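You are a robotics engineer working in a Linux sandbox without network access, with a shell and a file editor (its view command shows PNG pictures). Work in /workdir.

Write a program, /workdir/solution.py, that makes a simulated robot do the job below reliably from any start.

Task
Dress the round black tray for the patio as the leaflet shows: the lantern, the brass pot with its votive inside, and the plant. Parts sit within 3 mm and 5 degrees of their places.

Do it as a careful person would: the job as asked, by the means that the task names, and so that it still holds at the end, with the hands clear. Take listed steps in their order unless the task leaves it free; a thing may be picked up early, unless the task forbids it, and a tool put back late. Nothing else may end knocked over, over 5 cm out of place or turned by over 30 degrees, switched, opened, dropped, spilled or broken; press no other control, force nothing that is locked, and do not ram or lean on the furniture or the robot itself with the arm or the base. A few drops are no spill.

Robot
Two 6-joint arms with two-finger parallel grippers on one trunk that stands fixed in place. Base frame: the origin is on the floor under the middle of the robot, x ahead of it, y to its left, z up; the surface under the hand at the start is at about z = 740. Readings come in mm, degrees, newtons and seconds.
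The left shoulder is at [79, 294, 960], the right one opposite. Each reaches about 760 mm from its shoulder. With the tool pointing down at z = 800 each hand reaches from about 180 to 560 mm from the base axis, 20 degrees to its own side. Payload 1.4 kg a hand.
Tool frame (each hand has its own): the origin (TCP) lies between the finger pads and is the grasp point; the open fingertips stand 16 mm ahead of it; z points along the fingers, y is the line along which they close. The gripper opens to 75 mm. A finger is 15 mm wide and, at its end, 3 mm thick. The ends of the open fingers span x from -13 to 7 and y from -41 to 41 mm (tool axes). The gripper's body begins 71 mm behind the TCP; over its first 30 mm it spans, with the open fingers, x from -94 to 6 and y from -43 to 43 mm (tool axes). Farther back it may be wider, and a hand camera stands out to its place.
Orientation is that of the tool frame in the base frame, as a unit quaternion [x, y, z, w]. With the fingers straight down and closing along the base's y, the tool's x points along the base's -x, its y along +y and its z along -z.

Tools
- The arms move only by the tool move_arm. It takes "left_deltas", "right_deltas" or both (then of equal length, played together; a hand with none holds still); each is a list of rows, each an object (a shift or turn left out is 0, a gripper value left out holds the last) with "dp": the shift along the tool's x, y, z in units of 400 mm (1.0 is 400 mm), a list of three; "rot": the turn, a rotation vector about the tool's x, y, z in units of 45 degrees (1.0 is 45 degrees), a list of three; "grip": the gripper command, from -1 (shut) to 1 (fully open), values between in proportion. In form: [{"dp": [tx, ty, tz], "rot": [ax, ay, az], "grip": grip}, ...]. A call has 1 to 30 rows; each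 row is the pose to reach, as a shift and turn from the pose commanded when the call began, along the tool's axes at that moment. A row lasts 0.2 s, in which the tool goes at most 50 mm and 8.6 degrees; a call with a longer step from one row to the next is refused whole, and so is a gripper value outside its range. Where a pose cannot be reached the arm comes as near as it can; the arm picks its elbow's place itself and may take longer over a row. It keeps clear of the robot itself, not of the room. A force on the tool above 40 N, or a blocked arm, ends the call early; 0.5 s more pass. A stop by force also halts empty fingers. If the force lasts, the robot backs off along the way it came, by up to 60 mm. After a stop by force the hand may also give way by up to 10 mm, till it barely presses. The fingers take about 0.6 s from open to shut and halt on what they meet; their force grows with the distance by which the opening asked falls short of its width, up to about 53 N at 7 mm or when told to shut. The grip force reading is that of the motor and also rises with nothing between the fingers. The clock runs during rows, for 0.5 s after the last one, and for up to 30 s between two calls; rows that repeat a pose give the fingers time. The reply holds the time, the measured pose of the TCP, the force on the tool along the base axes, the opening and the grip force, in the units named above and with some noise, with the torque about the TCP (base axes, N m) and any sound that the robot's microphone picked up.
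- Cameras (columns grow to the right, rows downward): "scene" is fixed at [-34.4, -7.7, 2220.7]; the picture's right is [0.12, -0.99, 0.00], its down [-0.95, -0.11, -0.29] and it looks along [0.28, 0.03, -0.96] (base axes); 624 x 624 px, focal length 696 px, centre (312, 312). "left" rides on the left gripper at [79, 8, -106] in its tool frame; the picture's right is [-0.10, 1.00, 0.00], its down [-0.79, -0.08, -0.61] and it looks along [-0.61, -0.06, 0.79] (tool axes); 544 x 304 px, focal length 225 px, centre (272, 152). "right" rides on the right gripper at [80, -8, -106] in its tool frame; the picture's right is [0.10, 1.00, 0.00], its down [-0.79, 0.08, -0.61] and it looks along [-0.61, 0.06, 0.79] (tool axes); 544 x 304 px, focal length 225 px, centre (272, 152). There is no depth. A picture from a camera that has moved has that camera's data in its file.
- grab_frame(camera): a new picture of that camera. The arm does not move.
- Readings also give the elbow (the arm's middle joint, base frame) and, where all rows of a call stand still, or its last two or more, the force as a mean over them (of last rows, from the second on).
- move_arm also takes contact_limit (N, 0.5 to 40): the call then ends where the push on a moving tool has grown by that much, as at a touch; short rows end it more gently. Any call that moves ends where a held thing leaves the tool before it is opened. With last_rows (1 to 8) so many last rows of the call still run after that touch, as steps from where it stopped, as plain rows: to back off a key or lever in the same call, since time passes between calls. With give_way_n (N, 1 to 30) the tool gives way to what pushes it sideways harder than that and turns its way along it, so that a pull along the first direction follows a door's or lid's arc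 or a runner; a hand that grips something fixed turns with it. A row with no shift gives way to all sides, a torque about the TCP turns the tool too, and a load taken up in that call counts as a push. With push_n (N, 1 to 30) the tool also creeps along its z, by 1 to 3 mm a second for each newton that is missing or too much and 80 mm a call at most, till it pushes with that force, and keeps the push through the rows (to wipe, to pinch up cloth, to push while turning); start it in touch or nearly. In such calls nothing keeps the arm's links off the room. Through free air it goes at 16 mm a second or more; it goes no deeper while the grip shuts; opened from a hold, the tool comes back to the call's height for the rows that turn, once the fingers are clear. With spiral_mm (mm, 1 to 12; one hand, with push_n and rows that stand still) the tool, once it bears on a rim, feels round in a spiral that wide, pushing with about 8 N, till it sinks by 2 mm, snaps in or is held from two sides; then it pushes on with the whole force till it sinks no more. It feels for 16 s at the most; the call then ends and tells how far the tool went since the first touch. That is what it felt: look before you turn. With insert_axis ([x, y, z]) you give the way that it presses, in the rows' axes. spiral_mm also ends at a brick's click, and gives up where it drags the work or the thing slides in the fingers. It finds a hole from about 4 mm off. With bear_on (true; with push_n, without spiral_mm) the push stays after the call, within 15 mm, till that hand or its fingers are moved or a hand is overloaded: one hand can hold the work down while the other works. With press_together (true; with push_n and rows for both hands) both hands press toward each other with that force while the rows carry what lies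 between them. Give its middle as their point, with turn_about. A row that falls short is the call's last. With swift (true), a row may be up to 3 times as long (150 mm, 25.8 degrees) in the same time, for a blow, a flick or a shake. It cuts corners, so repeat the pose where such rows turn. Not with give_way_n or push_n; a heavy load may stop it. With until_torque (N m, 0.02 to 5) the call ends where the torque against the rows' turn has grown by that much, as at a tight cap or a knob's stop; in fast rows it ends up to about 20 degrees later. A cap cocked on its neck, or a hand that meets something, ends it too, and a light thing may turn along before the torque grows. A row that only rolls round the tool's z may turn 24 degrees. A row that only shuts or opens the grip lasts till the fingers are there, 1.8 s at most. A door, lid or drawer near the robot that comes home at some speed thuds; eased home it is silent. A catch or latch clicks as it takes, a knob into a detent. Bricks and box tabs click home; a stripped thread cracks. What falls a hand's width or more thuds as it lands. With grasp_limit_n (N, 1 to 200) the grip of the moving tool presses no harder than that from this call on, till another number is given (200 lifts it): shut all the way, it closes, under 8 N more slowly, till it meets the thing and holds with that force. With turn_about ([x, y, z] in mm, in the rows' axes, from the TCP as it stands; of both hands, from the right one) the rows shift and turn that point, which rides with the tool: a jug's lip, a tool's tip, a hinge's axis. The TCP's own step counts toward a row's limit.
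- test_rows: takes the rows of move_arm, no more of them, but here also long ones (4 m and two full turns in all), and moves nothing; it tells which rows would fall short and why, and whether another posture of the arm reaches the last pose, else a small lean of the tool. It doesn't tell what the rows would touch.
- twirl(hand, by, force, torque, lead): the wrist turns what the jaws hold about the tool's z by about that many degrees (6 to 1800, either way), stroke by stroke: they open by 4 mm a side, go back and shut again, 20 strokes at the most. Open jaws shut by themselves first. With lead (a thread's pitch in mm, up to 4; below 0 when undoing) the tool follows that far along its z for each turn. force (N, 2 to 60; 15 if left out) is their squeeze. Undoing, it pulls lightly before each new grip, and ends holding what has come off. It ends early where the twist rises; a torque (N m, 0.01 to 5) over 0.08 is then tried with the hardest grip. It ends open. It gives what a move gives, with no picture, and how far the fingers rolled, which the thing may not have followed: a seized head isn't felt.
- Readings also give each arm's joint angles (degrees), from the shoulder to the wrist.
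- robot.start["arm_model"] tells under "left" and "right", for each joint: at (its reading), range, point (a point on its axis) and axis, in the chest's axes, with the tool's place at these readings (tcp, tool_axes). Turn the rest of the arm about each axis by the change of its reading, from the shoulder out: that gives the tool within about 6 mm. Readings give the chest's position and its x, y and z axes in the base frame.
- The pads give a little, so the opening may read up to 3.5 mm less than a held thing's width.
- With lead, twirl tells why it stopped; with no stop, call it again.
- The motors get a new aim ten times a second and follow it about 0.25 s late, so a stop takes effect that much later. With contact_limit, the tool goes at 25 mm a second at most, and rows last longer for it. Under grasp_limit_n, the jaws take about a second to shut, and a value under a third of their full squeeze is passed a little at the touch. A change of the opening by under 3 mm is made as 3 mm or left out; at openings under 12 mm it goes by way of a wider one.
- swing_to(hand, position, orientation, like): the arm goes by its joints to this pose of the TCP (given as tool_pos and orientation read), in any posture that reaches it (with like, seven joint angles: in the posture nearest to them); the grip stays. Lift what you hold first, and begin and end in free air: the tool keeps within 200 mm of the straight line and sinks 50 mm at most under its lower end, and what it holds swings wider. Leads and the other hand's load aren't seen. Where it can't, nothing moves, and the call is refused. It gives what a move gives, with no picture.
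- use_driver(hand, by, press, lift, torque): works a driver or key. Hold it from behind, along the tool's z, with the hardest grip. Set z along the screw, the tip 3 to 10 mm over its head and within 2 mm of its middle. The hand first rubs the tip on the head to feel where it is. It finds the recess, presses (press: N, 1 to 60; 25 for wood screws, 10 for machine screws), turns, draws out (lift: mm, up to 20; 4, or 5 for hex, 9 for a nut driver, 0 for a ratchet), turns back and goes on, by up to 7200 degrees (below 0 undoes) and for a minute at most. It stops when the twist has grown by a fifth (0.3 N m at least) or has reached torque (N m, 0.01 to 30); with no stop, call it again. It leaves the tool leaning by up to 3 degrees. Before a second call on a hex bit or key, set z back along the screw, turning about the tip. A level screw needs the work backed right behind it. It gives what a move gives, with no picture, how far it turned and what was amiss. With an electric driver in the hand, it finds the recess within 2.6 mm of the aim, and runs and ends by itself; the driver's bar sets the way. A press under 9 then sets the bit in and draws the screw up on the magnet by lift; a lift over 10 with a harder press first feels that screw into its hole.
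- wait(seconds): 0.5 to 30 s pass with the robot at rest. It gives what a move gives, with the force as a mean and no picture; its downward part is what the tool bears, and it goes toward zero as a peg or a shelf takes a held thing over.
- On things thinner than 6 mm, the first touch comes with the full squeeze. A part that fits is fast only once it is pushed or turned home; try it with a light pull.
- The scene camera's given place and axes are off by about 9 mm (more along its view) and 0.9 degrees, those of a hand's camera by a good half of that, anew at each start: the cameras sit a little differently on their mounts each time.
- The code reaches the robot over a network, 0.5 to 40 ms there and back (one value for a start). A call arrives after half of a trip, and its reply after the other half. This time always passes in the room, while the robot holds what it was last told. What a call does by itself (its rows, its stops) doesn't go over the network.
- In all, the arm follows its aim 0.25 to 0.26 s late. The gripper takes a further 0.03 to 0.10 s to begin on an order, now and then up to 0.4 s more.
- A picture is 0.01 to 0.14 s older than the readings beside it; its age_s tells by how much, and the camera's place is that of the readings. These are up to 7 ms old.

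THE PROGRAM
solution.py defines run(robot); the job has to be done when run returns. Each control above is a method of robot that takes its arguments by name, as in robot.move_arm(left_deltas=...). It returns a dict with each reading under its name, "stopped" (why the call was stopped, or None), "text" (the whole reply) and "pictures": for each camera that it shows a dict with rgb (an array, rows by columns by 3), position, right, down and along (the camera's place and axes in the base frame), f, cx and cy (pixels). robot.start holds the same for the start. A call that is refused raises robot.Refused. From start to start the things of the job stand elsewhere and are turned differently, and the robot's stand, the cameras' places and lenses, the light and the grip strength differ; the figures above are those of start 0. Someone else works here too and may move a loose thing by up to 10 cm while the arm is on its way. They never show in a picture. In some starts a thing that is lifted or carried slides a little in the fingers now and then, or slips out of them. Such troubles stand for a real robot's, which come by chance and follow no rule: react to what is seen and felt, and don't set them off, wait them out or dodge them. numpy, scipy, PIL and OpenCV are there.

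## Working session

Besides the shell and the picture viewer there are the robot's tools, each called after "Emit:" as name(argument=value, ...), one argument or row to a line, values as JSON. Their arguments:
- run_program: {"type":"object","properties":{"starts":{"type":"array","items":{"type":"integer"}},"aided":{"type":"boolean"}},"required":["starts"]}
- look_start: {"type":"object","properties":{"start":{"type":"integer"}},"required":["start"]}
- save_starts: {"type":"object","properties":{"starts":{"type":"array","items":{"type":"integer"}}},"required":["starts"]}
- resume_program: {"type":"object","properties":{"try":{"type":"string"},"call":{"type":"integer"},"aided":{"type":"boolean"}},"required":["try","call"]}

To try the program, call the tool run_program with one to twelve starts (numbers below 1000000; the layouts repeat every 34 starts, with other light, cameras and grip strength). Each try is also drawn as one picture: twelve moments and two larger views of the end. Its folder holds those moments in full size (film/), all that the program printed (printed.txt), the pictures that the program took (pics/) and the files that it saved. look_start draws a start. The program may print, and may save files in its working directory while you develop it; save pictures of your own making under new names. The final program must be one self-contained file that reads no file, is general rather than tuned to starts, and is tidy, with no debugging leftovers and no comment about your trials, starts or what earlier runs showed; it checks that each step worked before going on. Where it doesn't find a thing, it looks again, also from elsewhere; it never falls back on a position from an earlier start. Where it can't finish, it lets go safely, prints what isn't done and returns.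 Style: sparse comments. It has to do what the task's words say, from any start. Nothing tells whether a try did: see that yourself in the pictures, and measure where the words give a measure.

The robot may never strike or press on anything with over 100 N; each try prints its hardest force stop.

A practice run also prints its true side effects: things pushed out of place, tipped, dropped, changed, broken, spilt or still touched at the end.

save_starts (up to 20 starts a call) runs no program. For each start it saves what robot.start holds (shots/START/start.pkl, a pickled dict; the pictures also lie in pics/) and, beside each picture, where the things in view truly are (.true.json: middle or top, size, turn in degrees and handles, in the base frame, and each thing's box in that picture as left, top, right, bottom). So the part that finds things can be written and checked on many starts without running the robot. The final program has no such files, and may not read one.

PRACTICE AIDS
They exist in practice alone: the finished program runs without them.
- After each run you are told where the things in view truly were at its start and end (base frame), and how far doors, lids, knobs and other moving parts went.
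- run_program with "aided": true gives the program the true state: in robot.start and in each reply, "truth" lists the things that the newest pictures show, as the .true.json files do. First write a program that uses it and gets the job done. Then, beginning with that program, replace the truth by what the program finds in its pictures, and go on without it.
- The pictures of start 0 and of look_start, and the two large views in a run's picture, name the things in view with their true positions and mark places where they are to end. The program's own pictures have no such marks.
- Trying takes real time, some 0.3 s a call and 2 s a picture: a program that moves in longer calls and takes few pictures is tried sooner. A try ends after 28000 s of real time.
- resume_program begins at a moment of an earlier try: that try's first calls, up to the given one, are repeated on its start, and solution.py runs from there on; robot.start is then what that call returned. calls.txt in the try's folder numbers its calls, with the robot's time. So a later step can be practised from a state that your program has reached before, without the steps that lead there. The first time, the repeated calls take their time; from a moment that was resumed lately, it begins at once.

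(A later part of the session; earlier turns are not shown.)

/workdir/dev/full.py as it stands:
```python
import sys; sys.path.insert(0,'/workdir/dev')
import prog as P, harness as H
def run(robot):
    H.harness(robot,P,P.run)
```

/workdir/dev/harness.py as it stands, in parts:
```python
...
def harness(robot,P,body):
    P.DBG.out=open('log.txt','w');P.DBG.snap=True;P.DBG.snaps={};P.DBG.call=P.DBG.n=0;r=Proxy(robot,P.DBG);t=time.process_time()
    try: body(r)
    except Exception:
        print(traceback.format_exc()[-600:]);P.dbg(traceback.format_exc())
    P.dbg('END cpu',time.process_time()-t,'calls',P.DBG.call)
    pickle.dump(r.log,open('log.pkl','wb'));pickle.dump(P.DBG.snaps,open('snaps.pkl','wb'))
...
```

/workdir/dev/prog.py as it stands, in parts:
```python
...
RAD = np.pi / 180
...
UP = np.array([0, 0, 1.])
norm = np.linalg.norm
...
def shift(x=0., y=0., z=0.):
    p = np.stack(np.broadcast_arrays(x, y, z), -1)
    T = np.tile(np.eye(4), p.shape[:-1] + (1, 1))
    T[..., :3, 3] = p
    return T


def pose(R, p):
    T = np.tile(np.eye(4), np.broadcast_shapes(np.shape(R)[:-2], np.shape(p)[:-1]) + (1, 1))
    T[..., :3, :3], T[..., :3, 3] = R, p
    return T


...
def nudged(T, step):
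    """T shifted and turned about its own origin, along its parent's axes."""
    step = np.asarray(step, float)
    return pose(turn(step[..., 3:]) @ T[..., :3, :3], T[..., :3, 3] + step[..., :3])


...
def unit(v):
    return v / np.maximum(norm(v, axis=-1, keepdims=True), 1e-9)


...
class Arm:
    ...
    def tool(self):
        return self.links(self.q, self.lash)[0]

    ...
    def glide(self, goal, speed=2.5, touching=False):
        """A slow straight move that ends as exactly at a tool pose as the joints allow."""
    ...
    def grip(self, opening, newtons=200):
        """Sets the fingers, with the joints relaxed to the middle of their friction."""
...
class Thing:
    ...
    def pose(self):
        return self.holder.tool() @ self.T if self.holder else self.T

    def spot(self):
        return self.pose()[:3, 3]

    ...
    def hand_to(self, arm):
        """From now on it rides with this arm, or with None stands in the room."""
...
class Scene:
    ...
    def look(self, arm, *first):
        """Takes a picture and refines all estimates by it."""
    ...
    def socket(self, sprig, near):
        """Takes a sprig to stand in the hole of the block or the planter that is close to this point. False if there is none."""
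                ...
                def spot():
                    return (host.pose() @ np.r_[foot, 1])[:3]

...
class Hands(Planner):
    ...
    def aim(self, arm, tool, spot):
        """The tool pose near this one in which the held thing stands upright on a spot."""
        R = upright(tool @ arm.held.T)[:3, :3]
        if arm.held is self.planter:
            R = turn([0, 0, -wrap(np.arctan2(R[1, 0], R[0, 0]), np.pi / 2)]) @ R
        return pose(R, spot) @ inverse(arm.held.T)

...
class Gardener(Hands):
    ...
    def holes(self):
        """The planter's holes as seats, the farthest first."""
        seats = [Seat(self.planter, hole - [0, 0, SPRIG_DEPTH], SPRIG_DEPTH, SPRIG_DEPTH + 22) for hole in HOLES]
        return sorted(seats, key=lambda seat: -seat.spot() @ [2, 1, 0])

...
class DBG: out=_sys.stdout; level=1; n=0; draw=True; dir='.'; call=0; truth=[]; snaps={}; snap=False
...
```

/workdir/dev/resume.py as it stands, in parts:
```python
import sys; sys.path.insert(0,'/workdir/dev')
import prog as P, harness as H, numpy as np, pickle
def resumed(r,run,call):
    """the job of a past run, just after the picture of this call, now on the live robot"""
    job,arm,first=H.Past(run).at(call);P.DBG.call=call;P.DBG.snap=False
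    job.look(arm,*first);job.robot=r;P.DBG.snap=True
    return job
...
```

Emit:
resume_program(
  try="028_start166",
  call=363,
  aided=true,
)

```text
start 166: the program ran to its end; ended at 835 s after 122 calls; force stops 0; side effects: pt sprig0 is still touched; picture: runs/029_start166/film.png
truly, at the start (base frame, mm): round tray middle [345.0, 45.0, 750.0], turned -90.0 degrees; lantern base middle [212.0, 311.0, 754.0], turned -83.0 degrees; battery candle middle [497.0, 429.0, 785.0], turned -118.0 degrees; lattice sleeve middle [403.0, 307.0, 815.0], turned -155.0 degrees; lantern lid middle [286.0, 472.0, 761.0], turned -52.0 degrees; brass pot middle [227.0, -211.0, 771.0], turned -90.0 degrees; scented votive middle [553.0, 293.0, 762.0], turned -135.0 degrees; pot lid middle [222.0, -348.0, 762.0], turned -78.0 degrees; round planter middle [371.0, -214.0, 789.0], turned 104.0 degrees; boxwood sprig middle [344.0, -355.0, 802.0], turned -32.0 degrees; boxwood sprig middle [453.0, -321.0, 815.0], turned -90.0 degrees; boxwood sprig middle [386.0, -467.0, 762.0], turned -55.0 degrees; boxwood sprig middle [641.0, -369.0, 762.0], turned -53.0 degrees; sprig block middle [410.0, -360.0, 760.0], turned -90.0 degrees; day plate middle [385.0, 670.0, 758.0], turned -90.0 degrees; time plate middle [320.0, 695.0, 758.0], turned -90.0 degrees
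truly, at the end (base frame, mm): round tray middle [345.0, 45.0, 750.0], turned -90.0 degrees; lantern base middle [414.0, 94.0, 759.0], turned -93.0 degrees; battery candle middle [414.0, 94.0, 797.0], turned -161.0 degrees; lattice sleeve middle [414.0, 93.0, 827.0], turned 174.0 degrees; lantern lid middle [414.0, 94.0, 916.0], turned -122.0 degrees; brass pot middle [268.0, 81.0, 776.0], turned -67.0 degrees; pot lid middle [267.0, 80.0, 822.0], turned 173.0 degrees; round planter middle [352.0, -39.0, 794.0], turned 90.0 degrees; boxwood sprig middle [377.0, -9.0, 892.0], turned 66.0 degrees; boxwood sprig middle [453.0, -321.0, 815.0], turned -90.0 degrees; boxwood sprig middle [386.0, -467.0, 762.0], turned -55.0 degrees; boxwood sprig middle [641.0, -369.0, 762.0], turned -53.0 degrees; tray leaflet middle [680.0, -6.0, 873.0], turned -85.0 degrees; sprig block middle [410.0, -360.0, 760.0], turned -90.0 degrees
```

```bash
cd /workdir && cat runs/029*/exp.txt; tail -12 runs/029*/log.txt | grep -v "^    " | cut -c1-200
```

```text
A off [ 0.2 -1.4 -0.3] t0 1 [377 -15 860] 50:3 50:3 [379 -15 858] tcp [0.1 0.5 0.4]
B off [-0.4  0.1  0.5] t0 1 [377 -14 859] 38:1 43:1 47:2 50:3 50:3 [379 -16 858] tcp [0.9 0.7 1.1]
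C off [-0.3 -0.3  0.4] t0 2 [377 -14 860] 50:3 50:3 [379 -16 858] tcp [-0.1 -0.1 -0.6]
D off [0.  0.2 0. ] t0 1 [377 -15 859] 40:1 43:1 47:1 50:3 50:3 [378 -16 858] tcp [-0.2  0.8 -0. ]
[481] look 46 left plar:183/95 sprg:28/82 tray:44/95 land:157/87 potd:86/100 leat:19/100 lane:38/100 slee:34/53
[481]      | planter true [352 -39 794] t0 y90 err [-1.1  1.5 -0.8] t0.1 | sprig true [375 -13 898] t5 y66 err [ 1.5 -1.   0.1] t0.6
[481] over sprig [ 1.1  -1.63 40.21] 0.57
[483] look 47 left plar:183/96 sprg:30/70 tray:44/98 land:157/89 potd:86/100 leat:19/100 lane:38/100 slee:34/56
[483]      | planter true [352 -39 794] t0 y90 err [-1.1  1.5 -0.8] t0.1 | sprig true [375 -11 899] t6 y67 err [ 1.2 -1.2  0.1] t0.1
[483] over sprig [ 0.88  0.99 41.23] 0.1
[485] look 48 left plar:181/92 sprg:26/58 tray:44/95 land:159/87 potd:86/99 leat:17/100 lane:38/100 slee:34/62
[485]      | planter true [352 -39 794] t0 y90 err [-1.1  1.4 -0.8] t0.1 | sprig true [377  -9 892] t5 y66 err [ 1.5 -1.1 -0.2] t1.1
[485] over sprig [ 3.17  1.68 33.93] 1.08
[485] END cpu 13.91 calls 485
```

```bash
cd /workdir && grep -n "^FINGER" -A2 src/b_shapes.py; cat > dev/exp2.py <<'E'
import sys; sys.path.insert(0,'/workdir/dev')
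import prog as P, harness as H, numpy as np
from prog import *
from resume import resumed
def body(r):
    job=resumed(r,'028_start166',363);P.DBG.snap=False;P.DBG.draw=False
    arm,watcher=job.right,job.left;sprig=arm.held;seat=job.holes()[0];tool=arm.tool();out=open('exp.txt','w')
    def truth():
        t=min((t for t in arm.reply['truth'] if 'sprig' in t['name']),key=lambda t:np.linalg.norm(np.subtract(t['centre'],[377,-15,858])))
        return f"{t['tilt']}({t['centre'][0]-376.5:.1f},{t['centre'][1]+14.5:.1f})"
    up=job.aim(arm,tool,seat.spot());ahead=unit(up[:3,2]*[1,1,0]);side=np.cross(UP,ahead)
    print('slant',np.arccos(-up[2,2])/RAD,'ahead',ahead,file=out)
    def leaned(T): return nudged(shift(*seat.spot()+[0,0,17]),np.r_[0,0,0,-3.3*RAD*side])@shift(*-seat.spot()-[0,0,17])@T
    R=up[:3,:3];tipl=np.array([-4.5,0,16])
    def fork(d,h=108): return pose(R,seat.spot()+[0,0,h]+ahead*(d-15.9)-R@tipl)
    def where():
        e=arm.tool()[:3]@np.r_[tipl,1]-seat.spot();return np.array([e@ahead+15.9,e@side])
    for k,d in enumerate([-4,-2,0,2,4,6,-3,-1,1,3,5,0,1,2,-1,3]):
        if k:
            arm.grip(52);arm.glide(up@shift(z=-45),4.);job.look(arm,job.planter);arm.glide(up,3.,touching=True);arm.grip(0,8)
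        arm.glide(leaned(shift(z=-.5)@up),touching=True);s=[truth()]
        if sprig.holder: sprig.hand_to(None);job.socket(sprig,seat.spot());arm.hold=None
        arm.grip(50);s.append(truth())
        arm.glide(fork(-14),4.);arm.grip(32);job.look(arm,job.planter);s.append(truth())
        arm.glide(fork(d-3));job.look(arm,job.planter);s.append(f'| {np.round(where(),1)} {truth()}')
        arm.glide(fork(d));job.look(arm,job.planter);s.append(f'| {np.round(where(),1)} {truth()}')
        arm.glide(fork(-14));job.look(arm,job.planter);s.append('-> '+truth())
        print(d,' '.join(s),file=out,flush=True)
    print('planter',[t['centre'] for t in arm.reply['truth'] if 'planter' in t['name']])
def run(robot):
    H.harness(robot,P,body)
E
cp dev/exp2.py solution.py
```

```text
130:FINGER = np.array([[-42, 0, -37.9], [-16.7, 0, 1.6], [-4.5, 0, 15.4], [5.7, 0, 15.3], [7.2, 2.1, 14.1],
131-                   [9.3, 5.7, -15.4], [12.5, 18.1, -53.8], [17.4, 15.1, -63.2]])
132-OPEN = 75.
```

Emit:
resume_program(
  try="028_start166",
  call=363,
  aided=true,
)

```text
start 166: the program ran to its end; ended at 1086 s after 278 calls; force stops 0; side effects: none; picture: runs/030_start166/film.png
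truly, at the start (base frame, mm): round tray middle [345.0, 45.0, 750.0], turned -90.0 degrees; lantern base middle [212.0, 311.0, 754.0], turned -83.0 degrees; battery candle middle [497.0, 429.0, 785.0], turned -118.0 degrees; lattice sleeve middle [403.0, 307.0, 815.0], turned -155.0 degrees; lantern lid middle [286.0, 472.0, 761.0], turned -52.0 degrees; brass pot middle [227.0, -211.0, 771.0], turned -90.0 degrees; scented votive middle [553.0, 293.0, 762.0], turned -135.0 degrees; pot lid middle [222.0, -348.0, 762.0], turned -78.0 degrees; round planter middle [371.0, -214.0, 789.0], turned 104.0 degrees; boxwood sprig middle [344.0, -355.0, 802.0], turned -32.0 degrees; boxwood sprig middle [453.0, -321.0, 815.0], turned -90.0 degrees; boxwood sprig middle [386.0, -467.0, 762.0], turned -55.0 degrees; boxwood sprig middle [641.0, -369.0, 762.0], turned -53.0 degrees; sprig block middle [410.0, -360.0, 760.0], turned -90.0 degrees; day plate middle [385.0, 670.0, 758.0], turned -90.0 degrees; time plate middle [320.0, 695.0, 758.0], turned -90.0 degrees
truly, at the end (base frame, mm): round tray middle [345.0, 45.0, 750.0], turned -90.0 degrees; lantern base middle [414.0, 94.0, 759.0], turned -93.0 degrees; battery candle middle [414.0, 94.0, 797.0], turned -161.0 degrees; lattice sleeve middle [414.0, 93.0, 827.0], turned 174.0 degrees; lantern lid middle [414.0, 94.0, 916.0], turned -122.0 degrees; brass pot middle [268.0, 81.0, 776.0], turned -67.0 degrees; pot lid middle [267.0, 80.0, 822.0], turned 173.0 degrees; round planter middle [352.0, -38.0, 794.0], turned 91.0 degrees; boxwood sprig middle [378.0, -12.0, 858.0], turned 57.0 degrees; boxwood sprig middle [453.0, -321.0, 815.0], turned -90.0 degrees; boxwood sprig middle [386.0, -467.0, 762.0],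 turned -55.0 degrees; boxwood sprig middle [641.0, -369.0, 762.0], turned -53.0 degrees; tray leaflet middle [680.0, -6.0, 873.0], turned -85.0 degrees; sprig block middle [410.0, -360.0, 760.0], turned -90.0 degrees
planter [[352.0, -38.0, 794.0]]
```

```bash
cd /workdir && cat runs/030*/exp.txt
```

```text
slant 48.7750223428028 ahead [ 0.63  0.78 -0.  ]
-4 3(-1.5,-2.5) 3(-2.5,-1.5) 3(-2.5,-1.5) | [-8.  -0.5] 3(-2.5,-1.5) | [-2.7 -0.9] 2(-0.5,-1.5) -> 2(-0.5,-1.5)
-2 4(-2.5,-3.5) 4(-2.5,-1.5) 4(-2.5,-1.5) | [-4.3 -0.1] 2(-1.5,-1.5) | [ 0.  -0.6] 0(0.5,0.5) -> 0(0.5,0.5)
0 3(-1.5,-2.5) 4(-2.5,-1.5) 3(-2.5,-1.5) | [-2.9  0. ] 2(-0.5,-0.5) | [-0.3 -0.6] 0(0.5,0.5) -> 0(0.5,0.5)
2 3(-2.5,-1.5) 3(-2.5,-1.5) 3(-2.5,-1.5) | [-0.   1.5] 1(-0.5,0.5) | [2.9 0.1] 1(1.5,1.5) -> 2(1.5,1.5)
4 1(-0.5,-0.5) 0(-0.5,0.5) 0(-0.5,0.5) | [ 1.4 -0.1] 1(0.5,1.5) | [ 4.6 -0.5] 4(2.5,2.5) -> 4(2.5,2.5)
6 1(0.5,-0.5) 3(2.5,-0.5) 3(2.5,-0.5) | [ 2.9 -0. ] 3(2.5,1.5) | [ 6.4 -0.5] 4(2.5,2.5) -> 4(2.5,2.5)
-3 1(0.5,0.5) 2(-1.5,-1.5) 2(-1.5,-1.5) | [-6.4  0.3] 2(-1.5,-1.5) | [-3.2 -0. ] 2(-0.5,-0.5) -> 2(-1.5,-1.5)
-1 4(-2.5,-2.5) 4(-2.5,-1.5) 4(-2.5,-1.5) | [-3.3  0.5] 2(-1.5,-0.5) | [-1.2  0.2] 1(-0.5,-0.5) -> 1(-0.5,0.5)
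1 4(-1.5,-2.5) 4(-2.5,-1.5) 4(-2.5,-1.5) | [-3.2  0.1] 2(-0.5,-0.5) | [0.3 1.8] 1(0.5,1.5) -> 0(0.5,0.5)
3 4(-1.5,-2.5) 3(2.5,-0.5) 4(2.5,-1.5) | [ 0.3 -0.5] 3(2.5,1.5) | [2.8 0.9] 4(2.5,2.5) -> 4(2.5,2.5)
5 1(0.5,0.5) 3(2.5,1.5) 3(2.5,1.5) | [3.4 0.1] 3(2.5,2.5) | [ 6.2 -0.7] 4(2.5,2.5) -> 4(2.5,2.5)
0 1(0.5,1.5) 2(1.5,-0.5) 2(-1.5,-1.5) | [-2.1  0.9] 1(-0.5,0.5) | [1.2 0.5] 1(0.5,1.5) -> 3(2.5,1.5)
1 2(-0.5,-1.5) 3(2.5,0.5) 3(2.5,2.5) | [-1.   0.1] 3(2.5,2.5) | [ 1.8 -0. ] 3(2.5,2.5) -> 3(2.5,2.5)
2 2(0.5,-0.5) 3(2.5,-0.5) 3(2.5,-0.5) | [-0.3  0.4] 3(2.5,1.5) | [ 2.9 -0.1] 3(2.5,2.5) -> 3(2.5,2.5)
-1 1(0.5,0.5) 3(1.5,-1.5) 3(1.5,-1.5) | [-2.7 -0.5] 2(1.5,-0.5) | [-2.7 -0.4] 2(1.5,-0.5) -> 3(1.5,-1.5)
3 3(-1.5,-1.5) 3(-1.5,-1.5) 3(-1.5,-1.5) | [-0.   1.2] 0(0.5,1.5) | [4.6 0.5] 3(1.5,2.5) -> 3(1.5,2.5)
```

```bash
cd /workdir; ls; wc -l src/*; cat src/h_sprigs.py
```

```text
acc.py
build.py
dev
e1.py
e2.py
e3.py
ed.py
lg.sh
mem.sh
pics
rp.py
runs
shots
solution.py
src
start0
t1.py
t10.py
t11.py
t12.py
t13.py
t14.py
t15.py
t16.py
t17.py
t18.py
t19.py
t2.py
t20.py
t21.py
t22.py
t23.py
t24.py
t25.py
t26.py
t27.py
t3.py
t30.py
t31.py
t32.py
t4.py
t40.py
t41.py
t42.py
t43.py
t44.py
t45.py
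t46.py
t47.py
t48.py
t5.py
t50.py
t51.py
t52.py
t53.py
t54.py
t55.py
t56.py
t57.py
t58.py
t6.py
t60.py
t61.py
t62.py
t63.py
t64.py
t65.py
t66.py
t67.py
t68.py
t69.py
t7.py
t70.py
t71.py
t72.py
t73.py
t74.py
t75.py
t76.py
t77.py
t78.py
t79.py
t8.py
t80.py
t81.py
t82.py
t83.py
t84.py
t85.py
t86.py
t87.py
t88.py
t89.py
t9.py
t90.py
t91.py
t92.py
t93.py
t94.py
tab.py
tmp
tools_m.py
v000.jpg
   202 src/a_geom.py
   189 src/b_shapes.py
   232 src/c_arm.py
   238 src/d_vision.py
   365 src/e_scene.py
   190 src/f_plan.py
   389 src/g_hands.py
    98 src/h_sprigs.py
   387 src/i_job.py
  2290 total


# ---------------------------------------------------------------- sprigs

class Gardener(Hands):
    """Sprigs are planted with a slanted grip on their leaves, while the other hand watches."""

    def holes(self):
        """The planter's holes as seats, the farthest first."""
        seats = [Seat(self.planter, hole - [0, 0, SPRIG_DEPTH], SPRIG_DEPTH, SPRIG_DEPTH + 22) for hole in HOLES]
        return sorted(seats, key=lambda seat: -seat.spot() @ [2, 1, 0])

    def lookouts(self, arm, tool, mouth):
        """Readings for the other arm to watch a hole from, from two sides if there is room."""
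        watcher, now = self.other(arm), arm.q
        probes = mouth + np.array([[0, 0, 2], [0, 0, 14], [0, 0, 30]])
        arm.q = arm.solve(self.aim(arm, tool, mouth + [0, 0, 3]))
        posts = [list(itertools.islice(self.viewpoints(watcher, probes, 175, 48, bearing * RAD, row=70), 4)) for bearing in (60, 200, 135)]
        arm.q = now
        return [some for some in posts if some]

    def plant(self, arm, seat):
        """Sets the held sprig into a hole. It is let go only once it has gone well in."""
        sprig, watcher = arm.held, self.other(arm)
        for tool in self.approaches(arm, seat):
            if posts := self.lookouts(arm, tool, seat.spot() + [0, 0, SPRIG_DEPTH]):
                break
        else:
            raise Trouble('the hole cannot be watched')

        def move(height, aside=0.):
            above = sprig.spot()[Z] - seat.spot()[Z] - SPRIG_DEPTH
            touching = min(height, above) < 2
            if touching and height > max(above, 0):
                arm.glide(shift(z=height + 2 - above) @ arm.tool(), touching=True)
            arm.glide(self.aim(arm, tool, seat.spot() + aside + [0, 0, SPRIG_DEPTH + height]), touching=height < 2)
            if touching:
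                self.planter.loosen((.2, .2, 0), (0, 0, .2))
            self.check_load(arm, .15, .7 + touching, self.planter, eye=watcher)
            beside, above = seat.miss(sprig)
            return beside, above - SPRIG_DEPTH

        def enters(depth):
            beside, above = move(-depth)
            return beside < 2.5 and above < 4 - depth

        def take_bearings(mm, degrees):
            self.check_load(arm, mm, degrees, self.planter)
            seen = 0
            for some in posts:
                try:
                    self.go_to_any(watcher, some)
                except Trouble:
                    continue
                self.check_load(arm, 0, 0, self.planter, eye=watcher)
                seat.miss(sprig)  # dbg
                seen += 1
            if not seen:
                raise Trouble('the hole cannot be watched')
            posts.reverse()

        aside = 7 * unit((seat.spot() - self.planter.spot()) * [1, 1, 0])
        self.go(arm, arm.solve(self.aim(arm, tool, seat.spot() + aside + [0, 0, SPRIG_DEPTH + 32])))
        take_bearings(1, 3)
        move(16, aside)
        for attempt in range(6):
            if attempt > 1:
                move(24)
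                take_bearings(1.5, 4)
            move(10)
            for more in (0, .2, .4, .6):
                if move(6)[0] < 1 + more:
                    break
            if enters(9) and enters(21):
                break
        else:
            raise Trouble('the sprig does not go into its hole')
        move(-SPRIG_DEPTH - .5)
        sprig.hand_to(None)
        dbg('release', 50)
        arm.grip(arm.hold.width + 13)
        arm.hold = None
        self.socket(sprig, seat.spot())
        arm.glide(arm.tool() @ shift(z=-45), 4.)
        view = self.look(watcher, self.planter, sprig)
        self.park(watcher)
        return view

    def shows_planted(self, sprig, views):
        """Whether a sprig shows in its hole: in these pictures, or else in closer ones."""
        if any(self.leafy(view, sprig) for view in views):
            return True
        self.park(self.left)
        for slant in 5, 25, 40:
            self.view_from(self.right, sprig.spot() + [0, 0, LEAVES], 210, slant, through=self.sprigs)
            if self.leafy(self.look(self.right, self.planter), sprig):
                return True
        return False
```

```bash
cd /workdir; cat dev/exp2.py; cat build.py
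```

```text
import sys; sys.path.insert(0,'/workdir/dev')
import prog as P, harness as H, numpy as np
from prog import *
from resume import resumed
def body(r):
    job=resumed(r,'028_start166',363);P.DBG.snap=False;P.DBG.draw=False
    arm,watcher=job.right,job.left;sprig=arm.held;seat=job.holes()[0];tool=arm.tool();out=open('exp.txt','w')
    def truth():
        t=min((t for t in arm.reply['truth'] if 'sprig' in t['name']),key=lambda t:np.linalg.norm(np.subtract(t['centre'],[377,-15,858])))
        return f"{t['tilt']}({t['centre'][0]-376.5:.1f},{t['centre'][1]+14.5:.1f})"
    up=job.aim(arm,tool,seat.spot());ahead=unit(up[:3,2]*[1,1,0]);side=np.cross(UP,ahead)
    print('slant',np.arccos(-up[2,2])/RAD,'ahead',ahead,file=out)
    def leaned(T): return nudged(shift(*seat.spot()+[0,0,17]),np.r_[0,0,0,-3.3*RAD*side])@shift(*-seat.spot()-[0,0,17])@T
    R=up[:3,:3];tipl=np.array([-4.5,0,16])
    def fork(d,h=108): return pose(R,seat.spot()+[0,0,h]+ahead*(d-15.9)-R@tipl)
    def where():
        e=arm.tool()[:3]@np.r_[tipl,1]-seat.spot();return np.array([e@ahead+15.9,e@side])
    for k,d in enumerate([-4,-2,0,2,4,6,-3,-1,1,3,5,0,1,2,-1,3]):
        if k:
            arm.grip(52);arm.glide(up@shift(z=-45),4.);job.look(arm,job.planter);arm.glide(up,3.,touching=True);arm.grip(0,8)
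        arm.glide(leaned(shift(z=-.5)@up),touching=True);s=[truth()]
        if sprig.holder: sprig.hand_to(None);job.socket(sprig,seat.spot());arm.hold=None
        arm.grip(50);s.append(truth())
        arm.glide(fork(-14),4.);arm.grip(32);job.look(arm,job.planter);s.append(truth())
        arm.glide(fork(d-3));job.look(arm,job.planter);s.append(f'| {np.round(where(),1)} {truth()}')
        arm.glide(fork(d));job.look(arm,job.planter);s.append(f'| {np.round(where(),1)} {truth()}')
        arm.glide(fork(-14));job.look(arm,job.planter);s.append('-> '+truth())
        print(d,' '.join(s),file=out,flush=True)
    print('planter',[t['centre'] for t in arm.reply['truth'] if 'planter' in t['name']])
def run(robot):
    H.harness(robot,P,body)
import ast,glob,re,sys
def source(): return ''.join(open(f).read() for f in sorted(glob.glob('/workdir/src/*.py')))
def dev():
    s=source();open('/workdir/dev/prog.py','w').write(s+'\n\n'+open('/workdir/dev/hooks.py').read())
def clean():
    s=source();lines=s.split('\n');drop=set();put={}
    def isdbg(n): return isinstance(n,ast.Expr) and isinstance(n.value,ast.Call) and getattr(n.value.func,'id','').startswith('dbg') or lines[n.lineno-1].endswith('# dbg')
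    for node in ast.walk(ast.parse(s)):
        for field in ('body','orelse','finalbody'):
            body=getattr(node,field,None)
            if isinstance(body,list) and body:
                bad=[n for n in body if isdbg(n)]
                for n in bad: drop|=set(range(n.lineno-1,n.end_lineno))
                if len(bad)==len(body): put[body[0].lineno-1]=' '*body[0].col_offset+'continue'
                if isinstance(node,ast.ExceptHandler) and node.name and not any(isinstance(x,ast.Name) and x.id==node.name for n in body if n not in bad for x in ast.walk(n)):
                    put[node.lineno-1]=lines[node.lineno-1].replace(' as '+node.name,'')
    out='\n'.join(put.get(k,l) for k,l in enumerate(lines) if k not in drop or k in put)
    assert 'dbg' not in out,[l for l in out.split('\n') if 'dbg' in l]
    compile(out,'solution.py','exec')
    return out
if __name__=='__main__':
    dev();open('/workdir/dev/final.py','w').write(clean())
    if 'final' in sys.argv: open('/workdir/solution.py','w').write(clean())
    if 'dev' in sys.argv: open('/workdir/solution.py','w').write(open('/workdir/dev/full.py').read())
```

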